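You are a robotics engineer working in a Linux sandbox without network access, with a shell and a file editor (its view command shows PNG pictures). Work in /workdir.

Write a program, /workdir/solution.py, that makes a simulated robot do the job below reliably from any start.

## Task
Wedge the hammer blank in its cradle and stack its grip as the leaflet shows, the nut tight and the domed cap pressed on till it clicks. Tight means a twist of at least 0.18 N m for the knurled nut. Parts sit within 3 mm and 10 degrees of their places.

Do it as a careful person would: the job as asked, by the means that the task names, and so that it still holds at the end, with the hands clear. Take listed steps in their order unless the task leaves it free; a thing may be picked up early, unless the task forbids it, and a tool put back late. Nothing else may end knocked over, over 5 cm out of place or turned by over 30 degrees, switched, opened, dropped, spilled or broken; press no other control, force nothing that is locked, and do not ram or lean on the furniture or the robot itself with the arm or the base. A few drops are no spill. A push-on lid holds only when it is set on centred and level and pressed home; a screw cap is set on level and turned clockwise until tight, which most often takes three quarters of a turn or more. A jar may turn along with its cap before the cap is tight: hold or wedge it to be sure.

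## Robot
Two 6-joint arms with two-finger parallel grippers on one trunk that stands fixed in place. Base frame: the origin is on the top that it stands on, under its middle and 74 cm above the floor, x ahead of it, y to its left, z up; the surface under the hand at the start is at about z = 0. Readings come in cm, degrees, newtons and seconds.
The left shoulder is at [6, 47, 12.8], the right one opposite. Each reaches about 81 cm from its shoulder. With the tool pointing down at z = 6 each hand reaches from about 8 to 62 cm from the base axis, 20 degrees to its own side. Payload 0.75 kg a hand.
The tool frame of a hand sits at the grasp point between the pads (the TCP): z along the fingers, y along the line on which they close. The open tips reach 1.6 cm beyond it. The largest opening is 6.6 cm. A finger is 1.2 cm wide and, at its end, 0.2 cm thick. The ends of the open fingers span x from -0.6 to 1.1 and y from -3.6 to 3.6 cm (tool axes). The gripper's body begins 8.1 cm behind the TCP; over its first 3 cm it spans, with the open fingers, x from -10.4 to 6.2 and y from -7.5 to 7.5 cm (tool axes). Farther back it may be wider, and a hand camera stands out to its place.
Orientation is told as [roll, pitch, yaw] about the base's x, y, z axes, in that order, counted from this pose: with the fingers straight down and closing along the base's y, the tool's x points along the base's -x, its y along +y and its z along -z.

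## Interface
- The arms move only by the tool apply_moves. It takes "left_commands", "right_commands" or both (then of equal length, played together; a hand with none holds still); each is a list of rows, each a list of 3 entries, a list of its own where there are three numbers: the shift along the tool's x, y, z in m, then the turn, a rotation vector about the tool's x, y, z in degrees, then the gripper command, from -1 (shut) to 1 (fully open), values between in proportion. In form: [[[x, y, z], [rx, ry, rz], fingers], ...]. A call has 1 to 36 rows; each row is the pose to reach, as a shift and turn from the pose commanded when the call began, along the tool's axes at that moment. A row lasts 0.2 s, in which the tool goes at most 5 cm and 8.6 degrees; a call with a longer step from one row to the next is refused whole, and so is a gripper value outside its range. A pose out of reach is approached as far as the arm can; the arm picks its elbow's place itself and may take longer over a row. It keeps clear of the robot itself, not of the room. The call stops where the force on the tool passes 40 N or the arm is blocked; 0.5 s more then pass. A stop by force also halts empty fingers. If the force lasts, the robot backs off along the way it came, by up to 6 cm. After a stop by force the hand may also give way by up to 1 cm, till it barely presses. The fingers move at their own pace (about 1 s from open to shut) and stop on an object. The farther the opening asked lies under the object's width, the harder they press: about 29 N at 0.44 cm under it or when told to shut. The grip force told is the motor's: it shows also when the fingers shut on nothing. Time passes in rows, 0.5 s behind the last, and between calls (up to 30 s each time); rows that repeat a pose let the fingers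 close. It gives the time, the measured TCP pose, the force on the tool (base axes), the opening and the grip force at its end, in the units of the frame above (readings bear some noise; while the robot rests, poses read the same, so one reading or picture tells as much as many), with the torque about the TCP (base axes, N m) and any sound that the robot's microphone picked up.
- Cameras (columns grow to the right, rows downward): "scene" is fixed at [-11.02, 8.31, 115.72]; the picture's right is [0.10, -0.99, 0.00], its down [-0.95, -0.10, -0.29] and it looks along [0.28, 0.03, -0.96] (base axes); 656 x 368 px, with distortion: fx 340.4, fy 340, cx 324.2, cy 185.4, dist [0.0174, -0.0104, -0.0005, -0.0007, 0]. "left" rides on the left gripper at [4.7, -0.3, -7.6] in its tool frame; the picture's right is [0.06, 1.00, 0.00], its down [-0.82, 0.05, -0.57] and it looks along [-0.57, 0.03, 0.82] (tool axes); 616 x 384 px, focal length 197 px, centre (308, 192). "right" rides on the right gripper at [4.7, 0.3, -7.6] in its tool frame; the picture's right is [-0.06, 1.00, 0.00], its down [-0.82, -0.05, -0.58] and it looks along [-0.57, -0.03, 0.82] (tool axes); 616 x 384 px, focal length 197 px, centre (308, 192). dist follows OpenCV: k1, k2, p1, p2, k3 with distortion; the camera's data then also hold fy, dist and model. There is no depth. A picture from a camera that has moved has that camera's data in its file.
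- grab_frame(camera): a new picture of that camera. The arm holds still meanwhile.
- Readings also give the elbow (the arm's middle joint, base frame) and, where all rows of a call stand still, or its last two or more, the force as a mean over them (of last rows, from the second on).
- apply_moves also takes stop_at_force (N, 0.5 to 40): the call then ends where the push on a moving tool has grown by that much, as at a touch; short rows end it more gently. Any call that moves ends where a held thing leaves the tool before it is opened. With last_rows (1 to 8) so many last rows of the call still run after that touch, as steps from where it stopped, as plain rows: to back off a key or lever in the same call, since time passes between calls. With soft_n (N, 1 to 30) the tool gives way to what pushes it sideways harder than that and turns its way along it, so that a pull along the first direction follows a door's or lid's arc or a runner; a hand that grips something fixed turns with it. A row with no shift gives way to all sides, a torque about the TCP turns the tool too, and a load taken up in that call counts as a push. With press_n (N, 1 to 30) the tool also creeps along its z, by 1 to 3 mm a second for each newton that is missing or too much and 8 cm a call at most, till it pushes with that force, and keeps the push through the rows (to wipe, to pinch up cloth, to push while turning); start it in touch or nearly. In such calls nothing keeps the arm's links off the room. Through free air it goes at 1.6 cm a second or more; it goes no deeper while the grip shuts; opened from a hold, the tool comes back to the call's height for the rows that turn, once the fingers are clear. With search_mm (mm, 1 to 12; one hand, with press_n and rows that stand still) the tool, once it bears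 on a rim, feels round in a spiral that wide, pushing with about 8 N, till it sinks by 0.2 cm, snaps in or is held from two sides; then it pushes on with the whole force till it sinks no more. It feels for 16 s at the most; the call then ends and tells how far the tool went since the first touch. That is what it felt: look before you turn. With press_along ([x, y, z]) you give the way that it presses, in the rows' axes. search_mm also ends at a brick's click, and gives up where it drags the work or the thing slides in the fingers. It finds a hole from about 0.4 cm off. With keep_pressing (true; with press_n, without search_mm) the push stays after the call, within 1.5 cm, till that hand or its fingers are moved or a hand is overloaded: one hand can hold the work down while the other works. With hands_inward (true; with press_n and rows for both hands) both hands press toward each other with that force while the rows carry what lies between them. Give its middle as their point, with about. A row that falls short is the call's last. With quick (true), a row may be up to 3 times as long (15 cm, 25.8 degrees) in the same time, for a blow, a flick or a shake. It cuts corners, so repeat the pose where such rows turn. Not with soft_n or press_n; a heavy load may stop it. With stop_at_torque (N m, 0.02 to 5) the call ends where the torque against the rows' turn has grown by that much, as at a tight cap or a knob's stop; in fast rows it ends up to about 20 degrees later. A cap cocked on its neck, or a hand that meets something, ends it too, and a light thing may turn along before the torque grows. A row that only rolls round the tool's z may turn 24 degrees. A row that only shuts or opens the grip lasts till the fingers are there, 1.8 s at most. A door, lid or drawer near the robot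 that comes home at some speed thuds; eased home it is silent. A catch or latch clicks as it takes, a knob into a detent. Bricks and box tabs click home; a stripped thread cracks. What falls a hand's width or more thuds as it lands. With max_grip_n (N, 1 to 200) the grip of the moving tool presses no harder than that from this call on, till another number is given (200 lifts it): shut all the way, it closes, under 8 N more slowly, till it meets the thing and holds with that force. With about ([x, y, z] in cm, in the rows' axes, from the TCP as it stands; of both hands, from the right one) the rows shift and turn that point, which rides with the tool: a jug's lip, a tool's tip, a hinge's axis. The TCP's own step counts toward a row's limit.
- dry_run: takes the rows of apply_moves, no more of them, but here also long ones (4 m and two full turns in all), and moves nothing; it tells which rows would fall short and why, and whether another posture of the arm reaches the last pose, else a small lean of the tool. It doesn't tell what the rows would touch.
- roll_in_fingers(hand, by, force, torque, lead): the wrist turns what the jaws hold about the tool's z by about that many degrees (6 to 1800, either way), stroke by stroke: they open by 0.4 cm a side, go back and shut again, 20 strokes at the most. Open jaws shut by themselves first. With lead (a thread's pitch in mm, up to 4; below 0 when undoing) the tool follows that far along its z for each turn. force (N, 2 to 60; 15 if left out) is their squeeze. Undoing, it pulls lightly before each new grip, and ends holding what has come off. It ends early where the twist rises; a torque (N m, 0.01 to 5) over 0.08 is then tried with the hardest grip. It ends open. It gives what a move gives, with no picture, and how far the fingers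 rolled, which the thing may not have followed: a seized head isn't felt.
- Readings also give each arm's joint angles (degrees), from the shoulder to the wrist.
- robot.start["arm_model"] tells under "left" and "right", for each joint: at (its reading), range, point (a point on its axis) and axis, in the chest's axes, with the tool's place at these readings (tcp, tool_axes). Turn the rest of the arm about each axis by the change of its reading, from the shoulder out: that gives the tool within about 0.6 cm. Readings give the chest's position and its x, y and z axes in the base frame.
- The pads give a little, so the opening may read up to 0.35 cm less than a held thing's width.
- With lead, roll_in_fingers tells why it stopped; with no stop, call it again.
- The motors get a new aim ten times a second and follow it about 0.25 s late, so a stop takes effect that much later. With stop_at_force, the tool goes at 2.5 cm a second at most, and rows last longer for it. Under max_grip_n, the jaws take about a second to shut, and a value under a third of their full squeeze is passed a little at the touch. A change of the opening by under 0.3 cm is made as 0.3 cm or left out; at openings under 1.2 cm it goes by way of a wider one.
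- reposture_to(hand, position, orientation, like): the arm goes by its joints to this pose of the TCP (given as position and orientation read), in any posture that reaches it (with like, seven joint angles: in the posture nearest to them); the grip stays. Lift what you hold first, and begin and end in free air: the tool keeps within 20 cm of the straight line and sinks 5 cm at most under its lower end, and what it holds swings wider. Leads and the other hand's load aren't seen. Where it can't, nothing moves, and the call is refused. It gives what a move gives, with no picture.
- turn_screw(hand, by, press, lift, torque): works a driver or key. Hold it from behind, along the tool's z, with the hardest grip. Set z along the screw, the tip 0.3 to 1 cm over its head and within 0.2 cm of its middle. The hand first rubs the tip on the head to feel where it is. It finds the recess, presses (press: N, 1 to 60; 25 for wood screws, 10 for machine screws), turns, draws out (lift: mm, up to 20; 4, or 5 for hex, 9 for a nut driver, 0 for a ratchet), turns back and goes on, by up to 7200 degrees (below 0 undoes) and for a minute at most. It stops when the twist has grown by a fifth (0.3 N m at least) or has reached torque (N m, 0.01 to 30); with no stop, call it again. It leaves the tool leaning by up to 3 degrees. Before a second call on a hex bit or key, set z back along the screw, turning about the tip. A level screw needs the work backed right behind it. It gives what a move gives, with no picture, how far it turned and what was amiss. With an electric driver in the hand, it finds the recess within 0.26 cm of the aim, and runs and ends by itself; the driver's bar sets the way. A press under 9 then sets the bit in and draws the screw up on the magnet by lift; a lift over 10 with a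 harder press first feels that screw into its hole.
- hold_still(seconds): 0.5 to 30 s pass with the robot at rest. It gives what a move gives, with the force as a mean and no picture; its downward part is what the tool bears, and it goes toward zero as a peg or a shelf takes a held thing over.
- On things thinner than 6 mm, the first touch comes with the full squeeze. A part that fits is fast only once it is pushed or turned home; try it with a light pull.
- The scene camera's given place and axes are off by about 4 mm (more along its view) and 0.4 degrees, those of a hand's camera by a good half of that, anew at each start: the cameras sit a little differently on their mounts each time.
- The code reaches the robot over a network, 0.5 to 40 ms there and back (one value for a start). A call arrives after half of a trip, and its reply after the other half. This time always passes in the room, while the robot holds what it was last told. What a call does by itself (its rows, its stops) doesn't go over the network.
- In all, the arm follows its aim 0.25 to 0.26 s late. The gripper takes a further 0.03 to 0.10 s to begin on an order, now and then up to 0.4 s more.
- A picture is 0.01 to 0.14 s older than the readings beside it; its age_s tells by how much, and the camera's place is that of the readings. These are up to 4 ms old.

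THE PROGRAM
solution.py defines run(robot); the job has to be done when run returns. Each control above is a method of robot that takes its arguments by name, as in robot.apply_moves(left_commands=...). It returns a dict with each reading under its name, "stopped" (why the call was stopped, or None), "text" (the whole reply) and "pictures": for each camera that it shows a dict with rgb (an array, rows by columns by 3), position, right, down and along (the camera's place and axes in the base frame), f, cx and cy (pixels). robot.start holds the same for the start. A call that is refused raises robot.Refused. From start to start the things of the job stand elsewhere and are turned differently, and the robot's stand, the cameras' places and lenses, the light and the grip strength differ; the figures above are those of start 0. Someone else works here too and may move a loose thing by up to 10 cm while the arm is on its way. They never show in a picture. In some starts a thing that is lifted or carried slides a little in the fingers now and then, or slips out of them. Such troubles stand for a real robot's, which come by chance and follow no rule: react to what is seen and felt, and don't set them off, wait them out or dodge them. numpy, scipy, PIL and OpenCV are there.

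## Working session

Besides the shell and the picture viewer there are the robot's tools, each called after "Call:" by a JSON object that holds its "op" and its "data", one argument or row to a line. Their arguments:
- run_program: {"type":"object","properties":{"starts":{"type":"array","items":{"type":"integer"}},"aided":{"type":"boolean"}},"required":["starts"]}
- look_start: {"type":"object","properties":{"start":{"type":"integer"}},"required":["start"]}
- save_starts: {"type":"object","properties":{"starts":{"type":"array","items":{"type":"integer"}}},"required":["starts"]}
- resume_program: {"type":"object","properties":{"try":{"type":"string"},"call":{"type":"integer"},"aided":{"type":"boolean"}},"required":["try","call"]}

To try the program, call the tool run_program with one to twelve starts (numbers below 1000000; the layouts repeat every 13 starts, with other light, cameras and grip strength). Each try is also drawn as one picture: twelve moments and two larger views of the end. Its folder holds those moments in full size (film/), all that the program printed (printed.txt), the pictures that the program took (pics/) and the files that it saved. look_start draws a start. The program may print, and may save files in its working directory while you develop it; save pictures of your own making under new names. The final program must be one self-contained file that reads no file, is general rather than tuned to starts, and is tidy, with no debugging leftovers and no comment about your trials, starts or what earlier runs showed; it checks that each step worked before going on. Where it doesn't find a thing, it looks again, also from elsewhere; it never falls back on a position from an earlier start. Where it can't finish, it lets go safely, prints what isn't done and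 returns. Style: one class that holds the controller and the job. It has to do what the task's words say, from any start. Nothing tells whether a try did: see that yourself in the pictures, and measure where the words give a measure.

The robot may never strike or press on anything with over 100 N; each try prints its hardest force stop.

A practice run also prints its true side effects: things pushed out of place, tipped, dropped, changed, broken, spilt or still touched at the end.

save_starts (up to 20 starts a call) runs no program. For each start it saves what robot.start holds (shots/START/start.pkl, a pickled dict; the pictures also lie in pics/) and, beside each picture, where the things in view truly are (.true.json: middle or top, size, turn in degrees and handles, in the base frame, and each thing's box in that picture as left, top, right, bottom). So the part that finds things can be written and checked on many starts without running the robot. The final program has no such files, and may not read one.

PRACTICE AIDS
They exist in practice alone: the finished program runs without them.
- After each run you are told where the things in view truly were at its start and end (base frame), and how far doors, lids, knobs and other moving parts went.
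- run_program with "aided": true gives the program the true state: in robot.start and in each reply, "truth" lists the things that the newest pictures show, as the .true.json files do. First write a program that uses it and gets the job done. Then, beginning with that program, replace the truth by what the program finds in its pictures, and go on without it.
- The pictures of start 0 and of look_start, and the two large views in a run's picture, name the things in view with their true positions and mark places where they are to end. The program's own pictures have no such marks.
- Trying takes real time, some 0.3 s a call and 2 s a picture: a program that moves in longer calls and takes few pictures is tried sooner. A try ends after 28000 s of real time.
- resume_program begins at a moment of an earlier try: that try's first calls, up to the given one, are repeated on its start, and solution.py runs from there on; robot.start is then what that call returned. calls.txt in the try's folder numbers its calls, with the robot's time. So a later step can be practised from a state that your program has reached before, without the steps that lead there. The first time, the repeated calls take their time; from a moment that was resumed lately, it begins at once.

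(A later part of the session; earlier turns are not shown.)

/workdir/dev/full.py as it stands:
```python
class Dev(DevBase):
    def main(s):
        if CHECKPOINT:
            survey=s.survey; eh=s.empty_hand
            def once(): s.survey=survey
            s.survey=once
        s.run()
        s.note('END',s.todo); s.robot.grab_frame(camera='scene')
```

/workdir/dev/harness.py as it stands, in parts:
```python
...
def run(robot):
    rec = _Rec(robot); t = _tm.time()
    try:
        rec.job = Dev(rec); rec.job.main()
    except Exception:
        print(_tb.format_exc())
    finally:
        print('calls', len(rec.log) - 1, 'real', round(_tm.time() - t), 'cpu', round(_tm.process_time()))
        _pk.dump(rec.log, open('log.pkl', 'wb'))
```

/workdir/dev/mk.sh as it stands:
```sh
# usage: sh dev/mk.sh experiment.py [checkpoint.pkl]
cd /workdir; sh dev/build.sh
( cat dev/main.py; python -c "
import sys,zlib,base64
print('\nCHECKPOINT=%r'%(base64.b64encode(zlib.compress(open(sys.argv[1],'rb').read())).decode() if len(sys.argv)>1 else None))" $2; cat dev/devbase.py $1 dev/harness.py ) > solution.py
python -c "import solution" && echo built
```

Call:
{"op": "run_program", "data": {
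  "starts": [26,27,28,29,30,31,33,34,35,37,38],
  "aided": true
}}

```text
start 26: the program ran to its end; ended at 55 s after 26 calls; force stops 0; side effects: none; picture: runs/024_start26/film.png
truly, at the start (base frame, cm): forged hammer blank middle [32.8, 23.6, 9.4], turned -85.0 degrees; oak wedge middle [27.5, 0.5, 2.3], turned -88.0 degrees; horn spacer middle [1.9, 18.5, 0.5], turned -65.0 degrees; fiber spacer middle [21.9, -11.4, 0.4], turned -127.0 degrees; leather washer middle [22.6, 41.6, 0.6], turned -90.0 degrees; leather washer middle [10.6, -0.8, 0.6], turned -78.0 degrees; bone ring middle [-0.7, 26.7, 0.6], turned -66.0 degrees; leather washer middle [16.4, -25.2, 0.6], turned -62.0 degrees; fiber spacer middle [19.0, 36.3, 0.4], turned -75.0 degrees; steel pommel middle [25.0, 26.4, 0.5], turned -134.0 degrees; knurled nut middle [22.7, -2.9, 0.6], turned -61.0 degrees; domed cap middle [22.6, -20.9, 0.8], turned -70.0 degrees; grip chart middle [40.1, -17.6, 13.3], turned -105.0 degrees; leaflet middle [47.3, 19.3, 13.3], turned -92.0 degrees; masking tape middle [49.0, 55.5, 1.3], turned -81.0 degrees
truly, at the end (base frame, cm): forged hammer blank middle [32.8, 23.6, 9.4], turned -85.0 degrees; oak wedge middle [27.5, 0.5, 2.3], turned -88.0 degrees; brass guard middle [1.3, -15.9, 0.4], turned -136.0 degrees; horn spacer middle [1.9, 18.5, 0.5], turned -65.0 degrees; fiber spacer middle [21.9, -11.4, 0.4], turned -127.0 degrees; leather washer middle [22.6, 41.6, 0.6], turned -90.0 degrees; leather washer middle [10.6, -0.8, 0.6], turned -78.0 degrees; bone ring middle [-0.7, 26.7, 0.6], turned -66.0 degrees; leather washer middle [16.4, -25.2, 0.6], turned -62.0 degrees; leather washer middle [11.1, 22.4, 0.6],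 turned -142.0 degrees; fiber spacer middle [19.0, 36.3, 0.4], turned -75.0 degrees; steel pommel middle [25.0, 26.4, 0.5], turned -134.0 degrees; knurled nut middle [22.7, -2.9, 0.6], turned -61.0 degrees; domed cap middle [22.6, -20.9, 0.8], turned -70.0 degrees; grip chart middle [40.1, -17.6, 13.3], turned -105.0 degrees; mug middle [49.0, -39.5, 4.8], turned -99.0 degrees
Traceback (most recent call last):
  File "solution.py", line 1711, in run
    rec.job = Dev(rec); rec.job.main()
                        ~~~~~~~~~~~~^^
  File "solution.py", line 1685, in main
    s.run()
    ~~~~~^^
  File "solution.py", line 1610, in run
    self.survey()
    ~~~~~~~~~~~^^
  File "solution.py", line 935, in survey
    if len(self.calibrated) == 2 and self.find_parts([self.bench_map(view) for view in views]):
                                     ~~~~~~~~~~~~~~~^^^^^^^^^^^^^^^^^^^^^^^^^^^^^^^^^^^^^^^^^^
  File "solution.py", line 950, in find_parts
    self.note_found()
    ~~~~~~~~~~~~~~~^^
  File "solution.py", line 1671, in note_found
    s.note('FOUND',' '.join('%s%s(%.1f,%.1f)'%(t.kind,'*'*t.placed,*t.pose[:2,3]) for t in s.things), 'MISSING', len(s.todo)-sum(t.kind in s.todo for t in s.things))
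                   ~~~~~~~~^^^^^^^^^^^^^^^^^^^^^^^^^^^^^^^^^^^^^^^^^^^^^^^^^^^^^^^^^^^^^^^^^^^^^^^^^
  File "solution.py", line 1671, in <genexpr>
    s.note('FOUND',' '.join('%s%s(%.1f,%.1f)'%(t.kind,'*'*t.placed,*t.pose[:2,3]) for t in s.things), 'MISSING', len(s.todo)-sum(t.kind in s.todo for t in s.things))
                                                      ~~~^~~~~~~~~
TypeError: can't multiply sequence by non-int of type 'numpy.bool'

calls 26 real 135 cpu 21

start 27: the program ran to its end; ended at 58 s after 28 calls; force stops 0; side effects: none; picture: runs/024_start27/film.png
truly, at the start (base frame, cm): forged hammer blank middle [34.4, 20.0, 9.4], turned -107.0 degrees; oak wedge middle [19.0, -22.1, 2.3], turned -70.0 degrees; brass guard middle [2.0, -26.2, 0.4], turned -84.0 degrees; horn spacer middle [12.4, 10.2, 0.5], turned -86.0 degrees; fiber spacer middle [27.5, -25.6, 0.4], turned -128.0 degrees; leather washer middle [28.9, 24.5, 0.6], turned -84.0 degrees; leather washer middle [7.4, -21.9, 0.6], turned -70.0 degrees; bone ring middle [1.0, 26.6, 0.6], turned -62.0 degrees; leather washer middle [24.5, -35.7, 0.6], turned -75.0 degrees; leather washer middle [4.7, 10.4, 0.6], turned -107.0 degrees; fiber spacer middle [16.4, 32.6, 0.4], turned -93.0 degrees; horn spacer middle [7.0, -27.9, 0.5], turned -77.0 degrees; steel pommel middle [22.5, 28.7, 0.5], turned -65.0 degrees; knurled nut middle [13.3, -21.8, 0.6], turned -116.0 degrees; domed cap middle [29.3, -21.0, 0.8], turned -110.0 degrees; leaflet middle [49.4, 7.7, 13.3], turned -89.0 degrees
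truly, at the end (base frame, cm): forged hammer blank middle [34.4, 20.0, 9.4], turned -107.0 degrees; oak wedge middle [19.0, -22.1, 2.3], turned -70.0 degrees; brass guard middle [2.0, -26.2, 0.4], turned -84.0 degrees; horn spacer middle [12.4, 10.2, 0.5], turned -86.0 degrees; fiber spacer middle [27.5, -25.6, 0.4], turned -128.0 degrees; leather washer middle [28.9, 24.5, 0.6], turned -84.0 degrees; leather washer middle [7.4, -21.9, 0.6], turned -70.0 degrees; bone ring middle [1.0, 26.6, 0.6], turned -62.0 degrees; leather washer middle [24.5, -35.7, 0.6], turned -75.0 degrees; leather washer middle [4.7, 10.4, 0.6], turned -107.0 degrees; fiber spacer middle [16.4, 32.6, 0.4], turned -93.0 degrees; horn spacer middle [7.0, -27.9, 0.5], turned -77.0 degrees; steel pommel middle [22.5, 28.7, 0.5], turned -65.0 degrees; knurled nut middle [13.3, -21.8, 0.6], turned -116.0 degrees; domed cap middle [29.3, -21.0, 0.8], turned -110.0 degrees; grip chart middle [43.4, -29.2, 13.3], turned -81.0 degrees
Traceback (most recent call last):
  File "solution.py", line 1711, in run
    rec.job = Dev(rec); rec.job.main()
                        ~~~~~~~~~~~~^^
  File "solution.py", line 1685, in main
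    s.run()
    ~~~~~^^
  File "solution.py", line 1610, in run
    self.survey()
    ~~~~~~~~~~~^^
  File "solution.py", line 935, in survey
    if len(self.calibrated) == 2 and self.find_parts([self.bench_map(view) for view in views]):
                                     ~~~~~~~~~~~~~~~^^^^^^^^^^^^^^^^^^^^^^^^^^^^^^^^^^^^^^^^^^
  File "solution.py", line 950, in find_parts
    self.note_found()
    ~~~~~~~~~~~~~~~^^
  File "solution.py", line 1671, in note_found
    s.note('FOUND',' '.join('%s%s(%.1f,%.1f)'%(t.kind,'*'*t.placed,*t.pose[:2,3]) for t in s.things), 'MISSING', len(s.todo)-sum(t.kind in s.todo for t in s.things))
                   ~~~~~~~~^^^^^^^^^^^^^^^^^^^^^^^^^^^^^^^^^^^^^^^^^^^^^^^^^^^^^^^^^^^^^^^^^^^^^^^^^
  File "solution.py", line 1671, in <genexpr>
    s.note('FOUND',' '.join('%s%s(%.1f,%.1f)'%(t.kind,'*'*t.placed,*t.pose[:2,3]) for t in s.things), 'MISSING', len(s.todo)-sum(t.kind in s.todo for t in s.things))
                                                      ~~~^~~~~~~~~
TypeError: can't multiply sequence by non-int of type 'numpy.bool'

calls 28 real 128 cpu 22

start 28: the program ran to its end; ended at 58 s after 28 calls; force stops 0; side effects: none; picture: runs/024_start28/film.png
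truly, at the start (base frame, cm): forged hammer blank middle [25.9, 16.5, 9.4], turned -80.0 degrees; oak wedge middle [33.9, -8.0, 2.3], turned -89.0 degrees; brass guard middle [8.8, -33.3, 0.4], turned -145.0 degrees; horn spacer middle [0.2, 10.4, 0.5], turned -102.0 degrees; fiber spacer middle [20.0, -19.2, 0.4], turned -107.0 degrees; leather washer middle [26.2, 30.7, 0.6], turned -67.0 degrees; leather washer middle [2.6, -17.8, 0.6], turned -37.0 degrees; bone ring middle [10.1, 30.4, 0.6], turned -87.0 degrees; leather washer middle [8.8, -20.0, 0.6], turned -69.0 degrees; leather washer middle [17.4, 19.6, 0.6], turned -81.0 degrees; fiber spacer middle [20.1, 28.8, 0.4], turned -70.0 degrees; horn spacer middle [21.3, -25.5, 0.5], turned -44.0 degrees; steel pommel middle [2.0, 28.8, 0.5], turned -100.0 degrees; knurled nut middle [11.6, -9.1, 0.6], turned -59.0 degrees; domed cap middle [14.9, -14.4, 0.8], turned -84.0 degrees; mug middle [49.0, -44.5, 4.8], turned -99.0 degrees
truly, at the end (base frame, cm): forged hammer blank middle [25.9, 16.5, 9.4], turned -80.0 degrees; oak wedge middle [33.9, -8.0, 2.3], turned -89.0 degrees; brass guard middle [8.8, -33.3, 0.4], turned -145.0 degrees; horn spacer middle [0.2, 10.4, 0.5], turned -102.0 degrees; fiber spacer middle [20.0, -19.2, 0.4], turned -107.0 degrees; leather washer middle [26.2, 30.7, 0.6], turned -67.0 degrees; leather washer middle [2.6, -17.8, 0.6], turned -37.0 degrees; bone ring middle [10.1, 30.4, 0.6], turned -87.0 degrees; leather washer middle [8.8, -20.0, 0.6], turned -69.0 degrees; leather washer middle [17.4, 19.6, 0.6], turned -81.0 degrees; fiber spacer middle [20.1, 28.8, 0.4], turned -70.0 degrees; horn spacer middle [21.3, -25.5, 0.5], turned -44.0 degrees; steel pommel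 middle [2.0, 28.8, 0.5], turned -100.0 degrees; knurled nut middle [11.6, -9.1, 0.6], turned -59.0 degrees; domed cap middle [14.9, -14.4, 0.8], turned -84.0 degrees; grip chart middle [40.6, -23.3, 13.3], turned -100.0 degrees
Traceback (most recent call last):
  File "solution.py", line 1711, in run
    rec.job = Dev(rec); rec.job.main()
                        ~~~~~~~~~~~~^^
  File "solution.py", line 1685, in main
    s.run()
    ~~~~~^^
  File "solution.py", line 1610, in run
    self.survey()
    ~~~~~~~~~~~^^
  File "solution.py", line 935, in survey
    if len(self.calibrated) == 2 and self.find_parts([self.bench_map(view) for view in views]):
                                     ~~~~~~~~~~~~~~~^^^^^^^^^^^^^^^^^^^^^^^^^^^^^^^^^^^^^^^^^^
  File "solution.py", line 950, in find_parts
    self.note_found()
    ~~~~~~~~~~~~~~~^^
  File "solution.py", line 1671, in note_found
    s.note('FOUND',' '.join('%s%s(%.1f,%.1f)'%(t.kind,'*'*t.placed,*t.pose[:2,3]) for t in s.things), 'MISSING', len(s.todo)-sum(t.kind in s.todo for t in s.things))
                   ~~~~~~~~^^^^^^^^^^^^^^^^^^^^^^^^^^^^^^^^^^^^^^^^^^^^^^^^^^^^^^^^^^^^^^^^^^^^^^^^^
  File "solution.py", line 1671, in <genexpr>
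    s.note('FOUND',' '.join('%s%s(%.1f,%.1f)'%(t.kind,'*'*t.placed,*t.pose[:2,3]) for t in s.things), 'MISSING', len(s.todo)-sum(t.kind in s.todo for t in s.things))
                                                      ~~~^~~~~~~~~
TypeError: can't multiply sequence by non-int of type 'numpy.bool'

calls 28 real 120 cpu 21

start 29: the program ran to its end; ended at 56 s after 27 calls; force stops 0; side effects: none; picture: runs/024_start29/film.png
truly, at the start (base frame, cm): forged hammer blank middle [23.1, 23.9, 9.4], turned -91.0 degrees; oak wedge middle [33.9, -8.3, 2.3], turned -127.0 degrees; brass guard middle [-3.1, -29.1, 0.4], turned -116.0 degrees; horn spacer middle [3.3, 11.4, 0.5], turned -57.0 degrees; fiber spacer middle [7.0, -22.2, 0.4], turned -58.0 degrees; leather washer middle [6.6, 21.1, 0.6], turned -86.0 degrees; bone ring middle [-1.2, 23.8, 0.6], turned -72.0 degrees; leather washer middle [7.8, -34.2, 0.6], turned -71.0 degrees; leather washer middle [12.3, 17.0, 0.6], turned -95.0 degrees; fiber spacer middle [5.7, 34.4, 0.4], turned -52.0 degrees; horn spacer middle [1.4, -17.0, 0.5], turned -116.0 degrees; steel pommel middle [28.9, 15.6, 0.5], turned -87.0 degrees; knurled nut middle [17.9, -22.4, 0.6], turned -108.0 degrees; domed cap middle [21.5, -28.6, 0.8], turned -107.0 degrees; mug middle [49.0, -49.5, 4.8], turned -99.0 degrees; grip chart middle [41.0, -25.7, 13.3], turned -65.0 degrees
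truly, at the end (base frame, cm): forged hammer blank middle [23.1, 23.9, 9.4], turned -91.0 degrees; oak wedge middle [33.9, -8.3, 2.3], turned -127.0 degrees; brass guard middle [-3.1, -29.1, 0.4], turned -116.0 degrees; horn spacer middle [3.3, 11.4, 0.5], turned -57.0 degrees; fiber spacer middle [7.0, -22.2, 0.4], turned -58.0 degrees; leather washer middle [6.6, 21.1, 0.6], turned -86.0 degrees; leather washer middle [9.4, -9.1, 0.6], turned -44.0 degrees; bone ring middle [-1.2, 23.8, 0.6], turned -72.0 degrees; leather washer middle [7.8, -34.2, 0.6], turned -71.0 degrees; leather washer middle [12.3, 17.0, 0.6], turned -95.0 degrees; fiber spacer middle [5.7, 34.4, 0.4], turned -52.0 degrees; horn spacer middle [1.4, -17.0, 0.5], turned -116.0 degrees; steel pommel middle [28.9, 15.6, 0.5], turned -87.0 degrees; knurled nut middle [17.9, -22.4, 0.6], turned -108.0 degrees; domed cap middle [21.5, -28.6, 0.8], turned -107.0 degrees; grip chart middle [41.0, -25.7, 13.3], turned -65.0 degrees
Traceback (most recent call last):
  File "solution.py", line 1711, in run
    rec.job = Dev(rec); rec.job.main()
                        ~~~~~~~~~~~~^^
  File "solution.py", line 1685, in main
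    s.run()
    ~~~~~^^
  File "solution.py", line 1610, in run
    self.survey()
    ~~~~~~~~~~~^^
  File "solution.py", line 935, in survey
    if len(self.calibrated) == 2 and self.find_parts([self.bench_map(view) for view in views]):
                                     ~~~~~~~~~~~~~~~^^^^^^^^^^^^^^^^^^^^^^^^^^^^^^^^^^^^^^^^^^
  File "solution.py", line 950, in find_parts
    self.note_found()
    ~~~~~~~~~~~~~~~^^
  File "solution.py", line 1671, in note_found
    s.note('FOUND',' '.join('%s%s(%.1f,%.1f)'%(t.kind,'*'*t.placed,*t.pose[:2,3]) for t in s.things), 'MISSING', len(s.todo)-sum(t.kind in s.todo for t in s.things))
                   ~~~~~~~~^^^^^^^^^^^^^^^^^^^^^^^^^^^^^^^^^^^^^^^^^^^^^^^^^^^^^^^^^^^^^^^^^^^^^^^^^
  File "solution.py", line 1671, in <genexpr>
    s.note('FOUND',' '.join('%s%s(%.1f,%.1f)'%(t.kind,'*'*t.placed,*t.pose[:2,3]) for t in s.things), 'MISSING', len(s.todo)-sum(t.kind in s.todo for t in s.things))
                                                      ~~~^~~~~~~~~
TypeError: can't multiply sequence by non-int of type 'numpy.bool'

calls 27 real 135 cpu 22

start 30: the program ran to its end; ended at 58 s after 28 calls; force stops 0; side effects: none; picture: runs/024_start30/film.png
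truly, at the start (base frame, cm): forged hammer blank middle [27.2, 24.1, 9.4], turned -89.0 degrees; oak wedge middle [28.5, -13.6, 2.3], turned -110.0 degrees; brass guard middle [7.3, -32.8, 0.4], turned -115.0 degrees; horn spacer middle [11.7, 9.7, 0.5], turned -113.0 degrees; fiber spacer middle [20.7, -22.4, 0.4], turned -110.0 degrees; leather washer middle [26.8, 40.1, 0.6], turned -124.0 degrees; leather washer middle [5.9, -19.9, 0.6], turned -70.0 degrees; bone ring middle [7.1, 29.0, 0.6], turned -79.0 degrees; leather washer middle [13.8, -33.1, 0.6], turned -60.0 degrees; leather washer middle [5.2, 8.9, 0.6], turned -134.0 degrees; fiber spacer middle [11.8, 29.6, 0.4], turned -92.0 degrees; horn spacer middle [17.8, -15.5, 0.5], turned -94.0 degrees; steel pommel middle [17.6, 28.2, 0.5], turned -94.0 degrees; knurled nut middle [3.1, -14.6, 0.6], turned -92.0 degrees; domed cap middle [19.9, -27.2, 0.8], turned -65.0 degrees; mug middle [49.0, -44.5, 4.8], turned -99.0 degrees
truly, at the end (base frame, cm): forged hammer blank middle [27.2, 24.1, 9.4], turned -89.0 degrees; oak wedge middle [28.5, -13.6, 2.3], turned -110.0 degrees; brass guard middle [7.3, -32.8, 0.4], turned -115.0 degrees; horn spacer middle [11.7, 9.7, 0.5], turned -113.0 degrees; fiber spacer middle [20.7, -22.4, 0.4], turned -110.0 degrees; leather washer middle [26.8, 40.1, 0.6], turned -124.0 degrees; leather washer middle [5.9, -19.9, 0.6], turned -70.0 degrees; bone ring middle [7.1, 29.0, 0.6], turned -79.0 degrees; leather washer middle [13.8, -33.1, 0.6], turned -60.0 degrees; leather washer middle [5.2, 8.9, 0.6], turned -134.0 degrees; fiber spacer middle [11.8, 29.6, 0.4], turned -92.0 degrees; horn spacer middle [17.8, -15.5, 0.5], turned -94.0 degrees; steel pommel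 middle [17.6, 28.2, 0.5], turned -94.0 degrees; knurled nut middle [3.1, -14.6, 0.6], turned -92.0 degrees; domed cap middle [19.9, -27.2, 0.8], turned -65.0 degrees; leaflet middle [45.1, 19.3, 13.3], turned -90.0 degrees
Traceback (most recent call last):
  File "solution.py", line 1711, in run
    rec.job = Dev(rec); rec.job.main()
                        ~~~~~~~~~~~~^^
  File "solution.py", line 1685, in main
    s.run()
    ~~~~~^^
  File "solution.py", line 1610, in run
    self.survey()
    ~~~~~~~~~~~^^
  File "solution.py", line 935, in survey
    if len(self.calibrated) == 2 and self.find_parts([self.bench_map(view) for view in views]):
                                     ~~~~~~~~~~~~~~~^^^^^^^^^^^^^^^^^^^^^^^^^^^^^^^^^^^^^^^^^^
  File "solution.py", line 950, in find_parts
    self.note_found()
    ~~~~~~~~~~~~~~~^^
  File "solution.py", line 1671, in note_found
    s.note('FOUND',' '.join('%s%s(%.1f,%.1f)'%(t.kind,'*'*t.placed,*t.pose[:2,3]) for t in s.things), 'MISSING', len(s.todo)-sum(t.kind in s.todo for t in s.things))
                   ~~~~~~~~^^^^^^^^^^^^^^^^^^^^^^^^^^^^^^^^^^^^^^^^^^^^^^^^^^^^^^^^^^^^^^^^^^^^^^^^^
  File "solution.py", line 1671, in <genexpr>
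    s.note('FOUND',' '.join('%s%s(%.1f,%.1f)'%(t.kind,'*'*t.placed,*t.pose[:2,3]) for t in s.things), 'MISSING', len(s.todo)-sum(t.kind in s.todo for t in s.things))
                                                      ~~~^~~~~~~~~
TypeError: can't multiply sequence by non-int of type 'numpy.bool'

calls 28 real 138 cpu 22

start 31: the program ran to its end; ended at 56 s after 27 calls; force stops 0; side effects: none; picture: runs/024_start31/film.png
truly, at the start (base frame, cm): forged hammer blank middle [31.3, 12.5, 9.4], turned -74.0 degrees; oak wedge middle [14.0, -12.5, 2.3], turned -121.0 degrees; brass guard middle [2.7, -29.9, 0.4], turned -109.0 degrees; horn spacer middle [8.7, 22.1, 0.5], turned -66.0 degrees; fiber spacer middle [10.0, -22.9, 0.4], turned -122.0 degrees; leather washer middle [22.0, 19.9, 0.6], turned -143.0 degrees; leather washer middle [5.3, -10.6, 0.6], turned -63.0 degrees; bone ring middle [1.6, 13.5, 0.6], turned -96.0 degrees; leather washer middle [10.1, -32.8, 0.6], turned -95.0 degrees; leather washer middle [8.6, 4.8, 0.6], turned -87.0 degrees; fiber spacer middle [7.1, 30.1, 0.4], turned -104.0 degrees; horn spacer middle [21.3, -33.1, 0.5], turned -91.0 degrees; knurled nut middle [19.2, -16.3, 0.6], turned -95.0 degrees; domed cap middle [21.7, -28.1, 0.8], turned -113.0 degrees; mug middle [49.0, -49.5, 4.8], turned -99.0 degrees; grip chart middle [39.4, -27.5, 13.3], turned -108.0 degrees
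truly, at the end (base frame, cm): forged hammer blank middle [31.3, 12.5, 9.4], turned -74.0 degrees; oak wedge middle [14.0, -12.5, 2.3], turned -121.0 degrees; brass guard middle [2.7, -29.9, 0.4], turned -109.0 degrees; horn spacer middle [8.7, 22.1, 0.5], turned -66.0 degrees; fiber spacer middle [10.0, -22.9, 0.4], turned -122.0 degrees; leather washer middle [22.0, 19.9, 0.6], turned -143.0 degrees; leather washer middle [5.3, -10.6, 0.6], turned -63.0 degrees; bone ring middle [1.6, 13.5, 0.6], turned -96.0 degrees; leather washer middle [10.1, -32.8, 0.6], turned -95.0 degrees; leather washer middle [8.6, 4.8, 0.6], turned -87.0 degrees; fiber spacer middle [7.1, 30.1, 0.4], turned -104.0 degrees; horn spacer middle [21.3, -33.1, 0.5], turned -91.0 degrees; steel pommel middle [16.1, 25.7, 0.5], turned -82.0 degrees; knurled nut middle [19.2, -16.3, 0.6], turned -95.0 degrees; domed cap middle [21.7, -28.1, 0.8], turned -113.0 degrees; grip chart middle [39.4, -27.5, 13.3], turned -108.0 degrees
Traceback (most recent call last):
  File "solution.py", line 1711, in run
    rec.job = Dev(rec); rec.job.main()
                        ~~~~~~~~~~~~^^
  File "solution.py", line 1685, in main
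    s.run()
    ~~~~~^^
  File "solution.py", line 1610, in run
    self.survey()
    ~~~~~~~~~~~^^
  File "solution.py", line 935, in survey
    if len(self.calibrated) == 2 and self.find_parts([self.bench_map(view) for view in views]):
                                     ~~~~~~~~~~~~~~~^^^^^^^^^^^^^^^^^^^^^^^^^^^^^^^^^^^^^^^^^^
  File "solution.py", line 950, in find_parts
    self.note_found()
    ~~~~~~~~~~~~~~~^^
  File "solution.py", line 1671, in note_found
    s.note('FOUND',' '.join('%s%s(%.1f,%.1f)'%(t.kind,'*'*t.placed,*t.pose[:2,3]) for t in s.things), 'MISSING', len(s.todo)-sum(t.kind in s.todo for t in s.things))
                   ~~~~~~~~^^^^^^^^^^^^^^^^^^^^^^^^^^^^^^^^^^^^^^^^^^^^^^^^^^^^^^^^^^^^^^^^^^^^^^^^^
  File "solution.py", line 1671, in <genexpr>
    s.note('FOUND',' '.join('%s%s(%.1f,%.1f)'%(t.kind,'*'*t.placed,*t.pose[:2,3]) for t in s.things), 'MISSING', len(s.todo)-sum(t.kind in s.todo for t in s.things))
                                                      ~~~^~~~~~~~~
TypeError: can't multiply sequence by non-int of type 'numpy.bool'

calls 27 real 117 cpu 20

start 33: the program ran to its end; ended at 56 s after 27 calls; force stops 0; side effects: none; picture: runs/024_start33/film.png
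truly, at the start (base frame, cm): forged hammer blank middle [29.4, 23.2, 9.4], turned -107.0 degrees; oak wedge middle [22.3, -25.1, 2.3], turned -69.0 degrees; brass guard middle [1.7, -31.6, 0.4], turned -79.0 degrees; horn spacer middle [4.4, 10.4, 0.5], turned -49.0 degrees; fiber spacer middle [27.1, -20.6, 0.4], turned -114.0 degrees; leather washer middle [22.4, 29.2, 0.6], turned -99.0 degrees; leather washer middle [9.8, -21.5, 0.6], turned -90.0 degrees; bone ring middle [8.1, 25.6, 0.6], turned -103.0 degrees; leather washer middle [20.2, -34.4, 0.6], turned -88.0 degrees; leather washer middle [16.6, 16.7, 0.6], turned -89.0 degrees; fiber spacer middle [6.8, 31.2, 0.4], turned -36.0 degrees; horn spacer middle [11.6, -26.3, 0.5], turned -91.0 degrees; steel pommel middle [19.0, 22.9, 0.5], turned -101.0 degrees; knurled nut middle [16.6, -21.6, 0.6], turned -116.0 degrees; domed cap middle [27.1, -27.2, 0.8], turned -91.0 degrees; mug middle [49.0, -49.5, 4.8], turned -99.0 degrees
truly, at the end (base frame, cm): forged hammer blank middle [29.4, 23.2, 9.4], turned -107.0 degrees; oak wedge middle [22.3, -25.1, 2.3], turned -69.0 degrees; brass guard middle [1.7, -31.6, 0.4], turned -79.0 degrees; horn spacer middle [4.4, 10.4, 0.5], turned -49.0 degrees; fiber spacer middle [27.1, -20.6, 0.4], turned -114.0 degrees; leather washer middle [22.4, 29.2, 0.6], turned -99.0 degrees; leather washer middle [9.8, -21.5, 0.6], turned -90.0 degrees; bone ring middle [8.1, 25.6, 0.6], turned -103.0 degrees; leather washer middle [20.2, -34.4, 0.6], turned -88.0 degrees; leather washer middle [16.6, 16.7, 0.6], turned -89.0 degrees; fiber spacer middle [6.8, 31.2, 0.4], turned -36.0 degrees; horn spacer middle [11.6, -26.3, 0.5], turned -91.0 degrees; steel pommel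 middle [19.0, 22.9, 0.5], turned -101.0 degrees; knurled nut middle [16.6, -21.6, 0.6], turned -116.0 degrees; domed cap middle [27.1, -27.2, 0.8], turned -91.0 degrees; grip chart middle [47.0, -27.8, 13.3], turned -69.0 degrees
Traceback (most recent call last):
  File "solution.py", line 1711, in run
    rec.job = Dev(rec); rec.job.main()
                        ~~~~~~~~~~~~^^
  File "solution.py", line 1685, in main
    s.run()
    ~~~~~^^
  File "solution.py", line 1610, in run
    self.survey()
    ~~~~~~~~~~~^^
  File "solution.py", line 935, in survey
    if len(self.calibrated) == 2 and self.find_parts([self.bench_map(view) for view in views]):
                                     ~~~~~~~~~~~~~~~^^^^^^^^^^^^^^^^^^^^^^^^^^^^^^^^^^^^^^^^^^
  File "solution.py", line 950, in find_parts
    self.note_found()
    ~~~~~~~~~~~~~~~^^
  File "solution.py", line 1671, in note_found
    s.note('FOUND',' '.join('%s%s(%.1f,%.1f)'%(t.kind,'*'*t.placed,*t.pose[:2,3]) for t in s.things), 'MISSING', len(s.todo)-sum(t.kind in s.todo for t in s.things))
                   ~~~~~~~~^^^^^^^^^^^^^^^^^^^^^^^^^^^^^^^^^^^^^^^^^^^^^^^^^^^^^^^^^^^^^^^^^^^^^^^^^
  File "solution.py", line 1671, in <genexpr>
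    s.note('FOUND',' '.join('%s%s(%.1f,%.1f)'%(t.kind,'*'*t.placed,*t.pose[:2,3]) for t in s.things), 'MISSING', len(s.todo)-sum(t.kind in s.todo for t in s.things))
                                                      ~~~^~~~~~~~~
TypeError: can't multiply sequence by non-int of type 'numpy.bool'

calls 27 real 128 cpu 21

start 34: the program ran to its end; ended at 58 s after 28 calls; force stops 0; side effects: none; picture: runs/024_start34/film.png
truly, at the start (base frame, cm): forged hammer blank middle [25.5, 27.1, 9.4], turned -64.0 degrees; oak wedge middle [19.1, -13.4, 2.3], turned -57.0 degrees; brass guard middle [0.4, -34.7, 0.4], turned -140.0 degrees; horn spacer middle [3.1, 9.6, 0.5], turned -92.0 degrees; fiber spacer middle [6.6, -12.3, 0.4], turned -94.0 degrees; leather washer middle [-2.2, 33.1, 0.6], turned -116.0 degrees; leather washer middle [9.7, -18.9, 0.6], turned -78.0 degrees; bone ring middle [-4.5, 23.6, 0.6], turned -79.0 degrees; leather washer middle [17.8, -25.1, 0.6], turned -82.0 degrees; leather washer middle [10.0, 16.0, 0.6], turned -80.0 degrees; fiber spacer middle [14.4, 33.2, 0.4], turned -83.0 degrees; horn spacer middle [-3.3, -11.7, 0.5], turned -71.0 degrees; steel pommel middle [9.5, 28.9, 0.5], turned -93.0 degrees; knurled nut middle [13.2, -13.3, 0.6], turned -77.0 degrees; domed cap middle [23.9, -21.9, 0.8], turned -102.0 degrees; mug middle [44.0, -44.5, 4.8], turned -99.0 degrees
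truly, at the end (base frame, cm): forged hammer blank middle [25.5, 27.1, 9.4], turned -64.0 degrees; oak wedge middle [19.1, -13.4, 2.3], turned -57.0 degrees; brass guard middle [0.4, -34.7, 0.4], turned -140.0 degrees; horn spacer middle [3.1, 9.6, 0.5], turned -92.0 degrees; fiber spacer middle [6.6, -12.3, 0.4], turned -94.0 degrees; leather washer middle [-2.2, 33.1, 0.6], turned -116.0 degrees; leather washer middle [9.7, -18.9, 0.6], turned -78.0 degrees; bone ring middle [-4.5, 23.6, 0.6], turned -79.0 degrees; leather washer middle [17.8, -25.1, 0.6], turned -82.0 degrees; leather washer middle [10.0, 16.0, 0.6], turned -80.0 degrees; fiber spacer middle [14.4, 33.2, 0.4], turned -83.0 degrees; horn spacer middle [-3.3, -11.7, 0.5], turned -71.0 degrees; steel pommel middle [9.5, 28.9, 0.5], turned -93.0 degrees; knurled nut middle [13.2, -13.3, 0.6], turned -77.0 degrees; domed cap middle [23.9, -21.9, 0.8], turned -102.0 degrees; grip chart middle [39.2, -24.1, 13.3], turned -88.0 degrees
Traceback (most recent call last):
  File "solution.py", line 1711, in run
    rec.job = Dev(rec); rec.job.main()
                        ~~~~~~~~~~~~^^
  File "solution.py", line 1685, in main
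    s.run()
    ~~~~~^^
  File "solution.py", line 1610, in run
    self.survey()
    ~~~~~~~~~~~^^
  File "solution.py", line 935, in survey
    if len(self.calibrated) == 2 and self.find_parts([self.bench_map(view) for view in views]):
                                     ~~~~~~~~~~~~~~~^^^^^^^^^^^^^^^^^^^^^^^^^^^^^^^^^^^^^^^^^^
  File "solution.py", line 950, in find_parts
    self.note_found()
    ~~~~~~~~~~~~~~~^^
  File "solution.py", line 1671, in note_found
    s.note('FOUND',' '.join('%s%s(%.1f,%.1f)'%(t.kind,'*'*t.placed,*t.pose[:2,3]) for t in s.things), 'MISSING', len(s.todo)-sum(t.kind in s.todo for t in s.things))
                   ~~~~~~~~^^^^^^^^^^^^^^^^^^^^^^^^^^^^^^^^^^^^^^^^^^^^^^^^^^^^^^^^^^^^^^^^^^^^^^^^^
  File "solution.py", line 1671, in <genexpr>
    s.note('FOUND',' '.join('%s%s(%.1f,%.1f)'%(t.kind,'*'*t.placed,*t.pose[:2,3]) for t in s.things), 'MISSING', len(s.todo)-sum(t.kind in s.todo for t in s.things))
                                                      ~~~^~~~~~~~~
TypeError: can't multiply sequence by non-int of type 'numpy.bool'

calls 28 real 128 cpu 21

start 35: the program ran to its end; ended at 56 s after 27 calls; force stops 0; side effects: none; picture: runs/024_start35/film.png
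truly, at the start (base frame, cm): forged hammer blank middle [32.4, 31.1, 9.4], turned -71.0 degrees; oak wedge middle [32.6, -6.5, 2.3], turned -105.0 degrees; brass guard middle [13.1, -33.0, 0.4], turned -135.0 degrees; fiber spacer middle [28.2, -13.4, 0.4], turned -82.0 degrees; leather washer middle [23.0, 40.6, 0.6], turned -121.0 degrees; leather washer middle [16.9, -4.8, 0.6], turned -72.0 degrees; bone ring middle [5.3, 33.2, 0.6], turned -53.0 degrees; leather washer middle [3.3, -22.3, 0.6], turned -111.0 degrees; leather washer middle [13.5, 21.5, 0.6], turned -129.0 degrees; fiber spacer middle [18.0, 46.9, 0.4], turned -96.0 degrees; horn spacer middle [0.1, -9.1, 0.5], turned -51.0 degrees; steel pommel middle [24.2, 24.8, 0.5], turned -70.0 degrees; knurled nut middle [10.7, -4.7, 0.6], turned -104.0 degrees; domed cap middle [20.9, -13.9, 0.8], turned -111.0 degrees; mug middle [49.0, -39.5, 4.8], turned -99.0 degrees; grip chart middle [50.9, -14.5, 13.3], turned -87.0 degrees
truly, at the end (base frame, cm): forged hammer blank middle [32.4, 31.1, 9.4], turned -71.0 degrees; oak wedge middle [32.6, -6.5, 2.3], turned -105.0 degrees; brass guard middle [13.1, -33.0, 0.4], turned -135.0 degrees; fiber spacer middle [28.2, -13.4, 0.4], turned -82.0 degrees; leather washer middle [23.0, 40.6, 0.6], turned -121.0 degrees; leather washer middle [16.9, -4.8, 0.6], turned -72.0 degrees; bone ring middle [5.3, 33.2, 0.6], turned -53.0 degrees; leather washer middle [3.3, -22.3, 0.6], turned -111.0 degrees; leather washer middle [13.5, 21.5, 0.6], turned -129.0 degrees; fiber spacer middle [18.0, 46.9, 0.4], turned -96.0 degrees; horn spacer middle [0.1, -9.1, 0.5], turned -51.0 degrees; steel pommel middle [24.2, 24.8, 0.5], turned -70.0 degrees; knurled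 nut middle [10.7, -4.7, 0.6], turned -104.0 degrees; domed cap middle [20.9, -13.9, 0.8], turned -111.0 degrees; mug middle [49.0, -39.5, 4.8], turned -99.0 degrees; leaflet middle [51.6, 19.7, 13.3], turned -91.0 degrees
Traceback (most recent call last):
  File "solution.py", line 1711, in run
    rec.job = Dev(rec); rec.job.main()
                        ~~~~~~~~~~~~^^
  File "solution.py", line 1685, in main
    s.run()
    ~~~~~^^
  File "solution.py", line 1610, in run
    self.survey()
    ~~~~~~~~~~~^^
  File "solution.py", line 935, in survey
    if len(self.calibrated) == 2 and self.find_parts([self.bench_map(view) for view in views]):
                                     ~~~~~~~~~~~~~~~^^^^^^^^^^^^^^^^^^^^^^^^^^^^^^^^^^^^^^^^^^
  File "solution.py", line 950, in find_parts
    self.note_found()
    ~~~~~~~~~~~~~~~^^
  File "solution.py", line 1671, in note_found
    s.note('FOUND',' '.join('%s%s(%.1f,%.1f)'%(t.kind,'*'*t.placed,*t.pose[:2,3]) for t in s.things), 'MISSING', len(s.todo)-sum(t.kind in s.todo for t in s.things))
                   ~~~~~~~~^^^^^^^^^^^^^^^^^^^^^^^^^^^^^^^^^^^^^^^^^^^^^^^^^^^^^^^^^^^^^^^^^^^^^^^^^
  File "solution.py", line 1671, in <genexpr>
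    s.note('FOUND',' '.join('%s%s(%.1f,%.1f)'%(t.kind,'*'*t.placed,*t.pose[:2,3]) for t in s.things), 'MISSING', len(s.todo)-sum(t.kind in s.todo for t in s.things))
                                                      ~~~^~~~~~~~~
TypeError: can't multiply sequence by non-int of type 'numpy.bool'

calls 27 real 132 cpu 21

start 37: the program ran to its end; ended at 56 s after 27 calls; force stops 0; side effects: none; picture: runs/024_start37/film.png
truly, at the start (base frame, cm): forged hammer blank middle [33.3, 28.1, 9.4], turned -118.0 degrees; oak wedge middle [28.8, -3.5, 2.3], turned -109.0 degrees; brass guard middle [1.8, -21.7, 0.4], turned -137.0 degrees; horn spacer middle [6.1, 9.1, 0.5], turned -110.0 degrees; fiber spacer middle [27.0, -13.9, 0.4], turned -91.0 degrees; leather washer middle [25.9, 24.7, 0.6], turned -70.0 degrees; leather washer middle [13.1, -14.9, 0.6], turned -95.0 degrees; bone ring middle [-3.1, 21.5, 0.6], turned -69.0 degrees; leather washer middle [24.1, -22.6, 0.6], turned -69.0 degrees; leather washer middle [22.7, 13.6, 0.6], turned -133.0 degrees; fiber spacer middle [3.2, 34.7, 0.4], turned -91.0 degrees; horn spacer middle [8.0, -23.6, 0.5], turned -69.0 degrees; steel pommel middle [22.0, 32.4, 0.5], turned -92.0 degrees; knurled nut middle [20.1, -12.6, 0.6], turned -92.0 degrees; domed cap middle [25.5, -28.9, 0.8], turned -59.0 degrees; mug middle [49.0, -44.5, 4.8], turned -99.0 degrees
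truly, at the end (base frame, cm): forged hammer blank middle [33.3, 28.1, 9.4], turned -118.0 degrees; oak wedge middle [28.8, -3.5, 2.3], turned -109.0 degrees; brass guard middle [1.8, -21.7, 0.4], turned -137.0 degrees; horn spacer middle [6.1, 9.1, 0.5], turned -110.0 degrees; fiber spacer middle [27.0, -13.9, 0.4], turned -91.0 degrees; leather washer middle [25.9, 24.7, 0.6], turned -70.0 degrees; leather washer middle [13.1, -14.9, 0.6], turned -95.0 degrees; bone ring middle [-3.1, 21.5, 0.6], turned -69.0 degrees; leather washer middle [24.1, -22.6, 0.6], turned -69.0 degrees; leather washer middle [22.7, 13.6, 0.6], turned -133.0 degrees; fiber spacer middle [3.2, 34.7, 0.4], turned -91.0 degrees; horn spacer middle [8.0, -23.6, 0.5], turned -69.0 degrees; steel pommel middle [22.0, 32.4, 0.5], turned -92.0 degrees; knurled nut middle [20.1, -12.6, 0.6], turned -92.0 degrees; domed cap middle [25.5, -28.9, 0.8], turned -59.0 degrees; mug middle [49.0, -44.5, 4.8], turned -99.0 degrees
Traceback (most recent call last):
  File "solution.py", line 1711, in run
    rec.job = Dev(rec); rec.job.main()
                        ~~~~~~~~~~~~^^
  File "solution.py", line 1685, in main
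    s.run()
    ~~~~~^^
  File "solution.py", line 1610, in run
    self.survey()
    ~~~~~~~~~~~^^
  File "solution.py", line 935, in survey
    if len(self.calibrated) == 2 and self.find_parts([self.bench_map(view) for view in views]):
                                     ~~~~~~~~~~~~~~~^^^^^^^^^^^^^^^^^^^^^^^^^^^^^^^^^^^^^^^^^^
  File "solution.py", line 950, in find_parts
    self.note_found()
    ~~~~~~~~~~~~~~~^^
  File "solution.py", line 1671, in note_found
    s.note('FOUND',' '.join('%s%s(%.1f,%.1f)'%(t.kind,'*'*t.placed,*t.pose[:2,3]) for t in s.things), 'MISSING', len(s.todo)-sum(t.kind in s.todo for t in s.things))
                   ~~~~~~~~^^^^^^^^^^^^^^^^^^^^^^^^^^^^^^^^^^^^^^^^^^^^^^^^^^^^^^^^^^^^^^^^^^^^^^^^^
  File "solution.py", line 1671, in <genexpr>
    s.note('FOUND',' '.join('%s%s(%.1f,%.1f)'%(t.kind,'*'*t.placed,*t.pose[:2,3]) for t in s.things), 'MISSING', len(s.todo)-sum(t.kind in s.todo for t in s.things))
                                                      ~~~^~~~~~~~~
TypeError: can't multiply sequence by non-int of type 'numpy.bool'

calls 27 real 117 cpu 21

start 38: the program ran to its end; ended at 57 s after 27 calls; force stops 0; side effects: none; picture: runs/024_start38/film.png
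truly, at the start (base frame, cm): forged hammer blank middle [33.3, 21.7, 9.4], turned -76.0 degrees; oak wedge middle [31.3, -11.1, 2.3], turned -57.0 degrees; brass guard middle [-0.1, -27.8, 0.4], turned -155.0 degrees; horn spacer middle [9.0, 7.8, 0.5], turned -47.0 degrees; fiber spacer middle [15.8, -18.8, 0.4], turned -95.0 degrees; leather washer middle [8.4, 25.0, 0.6], turned -111.0 degrees; leather washer middle [8.7, -18.2, 0.6], turned -88.0 degrees; bone ring middle [-0.2, 25.5, 0.6], turned -69.0 degrees; leather washer middle [8.0, -28.9, 0.6], turned -120.0 degrees; leather washer middle [2.4, 11.6, 0.6], turned -84.0 degrees; fiber spacer middle [19.9, 28.7, 0.4], turned -92.0 degrees; horn spacer middle [9.7, -34.6, 0.5], turned -103.0 degrees; steel pommel middle [14.9, 26.7, 0.5], turned -80.0 degrees; knurled nut middle [21.9, -13.5, 0.6], turned -108.0 degrees; domed cap middle [22.0, -25.5, 0.8], turned -120.0 degrees; mug middle [49.0, -49.5, 4.8], turned -99.0 degrees
truly, at the end (base frame, cm): forged hammer blank middle [33.3, 21.7, 9.4], turned -76.0 degrees; oak wedge middle [31.3, -11.1, 2.3], turned -57.0 degrees; brass guard middle [-0.1, -27.8, 0.4], turned -155.0 degrees; horn spacer middle [9.0, 7.8, 0.5], turned -47.0 degrees; fiber spacer middle [15.8, -18.8, 0.4], turned -95.0 degrees; leather washer middle [8.4, 25.0, 0.6], turned -111.0 degrees; leather washer middle [8.7, -18.2, 0.6], turned -88.0 degrees; bone ring middle [-0.2, 25.5, 0.6], turned -69.0 degrees; leather washer middle [8.0, -28.9, 0.6], turned -120.0 degrees; leather washer middle [2.4, 11.6, 0.6], turned -84.0 degrees; fiber spacer middle [19.9, 28.7, 0.4], turned -92.0 degrees; horn spacer middle [9.7, -34.6, 0.5], turned -103.0 degrees; steel pommel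 middle [14.9, 26.7, 0.5], turned -80.0 degrees; knurled nut middle [21.9, -13.5, 0.6], turned -108.0 degrees; domed cap middle [22.0, -25.5, 0.8], turned -120.0 degrees; grip chart middle [41.4, -28.9, 13.3], turned -102.0 degrees
Traceback (most recent call last):
  File "solution.py", line 1711, in run
    rec.job = Dev(rec); rec.job.main()
                        ~~~~~~~~~~~~^^
  File "solution.py", line 1685, in main
    s.run()
    ~~~~~^^
  File "solution.py", line 1610, in run
    self.survey()
    ~~~~~~~~~~~^^
  File "solution.py", line 935, in survey
    if len(self.calibrated) == 2 and self.find_parts([self.bench_map(view) for view in views]):
                                     ~~~~~~~~~~~~~~~^^^^^^^^^^^^^^^^^^^^^^^^^^^^^^^^^^^^^^^^^^
  File "solution.py", line 950, in find_parts
    self.note_found()
    ~~~~~~~~~~~~~~~^^
  File "solution.py", line 1671, in note_found
    s.note('FOUND',' '.join('%s%s(%.1f,%.1f)'%(t.kind,'*'*t.placed,*t.pose[:2,3]) for t in s.things), 'MISSING', len(s.todo)-sum(t.kind in s.todo for t in s.things))
                   ~~~~~~~~^^^^^^^^^^^^^^^^^^^^^^^^^^^^^^^^^^^^^^^^^^^^^^^^^^^^^^^^^^^^^^^^^^^^^^^^^
  File "solution.py", line 1671, in <genexpr>
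    s.note('FOUND',' '.join('%s%s(%.1f,%.1f)'%(t.kind,'*'*t.placed,*t.pose[:2,3]) for t in s.things), 'MISSING', len(s.todo)-sum(t.kind in s.todo for t in s.things))
                                                      ~~~^~~~~~~~~
TypeError: can't multiply sequence by non-int of type 'numpy.bool'

calls 27 real 121 cpu 20
```

```bash
cd /workdir; sed -i "s/'\*'\*t.placed/'*'*int(t.placed)/" dev/devbase.py; python - <<'E'
p='dev/harness.py'
s=open(p).read()
s=s.replace("        print(_tb.format_exc())","        open('notes.txt','a').write('CRASH '+_tb.format_exc()); print('CRASH',_tb.format_exc().split('\\n')[-2])")
open(p,'w').write(s)
E
sh dev/mk.sh dev/full.py; grep -h -e MISSING -e large runs/024_*/notes.txt | cut -c1-100 | grep blank
```

```text
built
26 55s large blank 0.81 [np.float64(0.48), np.float64(0.35588297648540346)]
28 58s large blank 0.78 [np.float64(0.31), np.float64(0.35281644098546294)]
28 58s large blank 0.65 [np.float64(0.43), np.float64(0.33681875434528674)]
27 56s large blank 0.73 [np.float64(0.39), np.float64(0.42371847418832054)]
28 58s large blank 0.77 [np.float64(0.54), np.float64(0.34509082592492735)]
27 56s large blank 0.82 [np.float64(0.66), np.float64(0.407978962689831)]
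27 56s large blank 0.81 [np.float64(0.56), np.float64(0.3681717989006532)]
28 58s large blank 0.76 [np.float64(0.39), np.float64(0.44813629133677857)]
27 56s large blank 0.85 [np.float64(0.77), np.float64(0.4738911052728997)]
27 56s large blank 0.78 [np.float64(0.22), np.float64(0.370322099830529)]
27 57s large blank 0.82 [np.float64(0.52), np.float64(0.3536120618488523)]
```

Call:
{"op": "run_program", "data": {
  "starts": [27],
  "aided": true
}}

```text
start 27: the program ran to its end; ended at 2685 s after 1276 calls; force stops 0; side effects: none; picture: runs/025_start27/film.png
truly, at the start (base frame, cm): forged hammer blank middle [34.4, 20.0, 9.4], turned -107.0 degrees; oak wedge middle [19.0, -22.1, 2.3], turned -70.0 degrees; brass guard middle [2.0, -26.2, 0.4], turned -84.0 degrees; horn spacer middle [12.4, 10.2, 0.5], turned -86.0 degrees; fiber spacer middle [27.5, -25.6, 0.4], turned -128.0 degrees; leather washer middle [28.9, 24.5, 0.6], turned -84.0 degrees; leather washer middle [7.4, -21.9, 0.6], turned -70.0 degrees; bone ring middle [1.0, 26.6, 0.6], turned -62.0 degrees; leather washer middle [24.5, -35.7, 0.6], turned -75.0 degrees; leather washer middle [4.7, 10.4, 0.6], turned -107.0 degrees; fiber spacer middle [16.4, 32.6, 0.4], turned -93.0 degrees; horn spacer middle [7.0, -27.9, 0.5], turned -77.0 degrees; steel pommel middle [22.5, 28.7, 0.5], turned -65.0 degrees; knurled nut middle [13.3, -21.8, 0.6], turned -116.0 degrees; domed cap middle [29.3, -21.0, 0.8], turned -110.0 degrees; leaflet middle [49.4, 7.7, 13.3], turned -89.0 degrees
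truly, at the end (base frame, cm): forged hammer blank middle [18.0, -2.0, 10.2], turned -90.0 degrees; oak wedge middle [20.2, -1.9, 3.1], turned 90.0 degrees; brass guard middle [18.0, -2.1, 6.7], turned 90.0 degrees; horn spacer middle [18.0, -2.1, 7.6], turned 90.0 degrees; fiber spacer middle [18.0, -2.1, 8.5], turned -90.0 degrees; leather washer middle [18.0, -2.0, 12.8], turned -90.0 degrees; leather washer middle [18.0, -2.0, 10.5], turned -89.0 degrees; bone ring middle [18.0, -2.0, 11.7], turned -89.0 degrees; leather washer middle [18.0, -2.0, 13.9], turned 90.0 degrees; leather washer middle [18.0, -2.0, 9.4], turned -88.0 degrees; fiber spacer middle [18.0, -2.0, 14.9], turned 88.0 degrees; horn spacer middle [18.0, -2.0, 15.8], turned 88.0 degrees; steel pommel middle [18.0, -2.0, 16.7], turned -92.0 degrees; knurled nut middle [18.0, -2.0, 17.8], turned 143.0 degrees; domed cap middle [18.0, -2.0, 19.5], turned -104.0 degrees; grip chart middle [43.4, -29.2, 13.3], turned -81.0 degrees
Setback: no grasp brings the wedge to its place.
Setback: the right arm has no clear way.
Setback: the horn is not where it was.
Setback: the fiber sticks on the tang.
Setback: the fiber sticks on the tang.
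Setback: the fiber sticks on the tang.
Setback: the leather sticks on the tang.
Setback: the leather sticks on the tang.
Setback: the bone sticks on the tang.
Setback: the bone sticks on the tang.
Setback: the bone sticks on the tang.
Setback: the bone sticks on the tang.
Setback: the bone sticks on the tang.
Setback: the bone sticks on the tang.
Setback: the fingers did not close on the fiber.
Setback: no grasp brings the nut to its place.
The hammer is done.
calls 1276 real 2890 cpu 340
```

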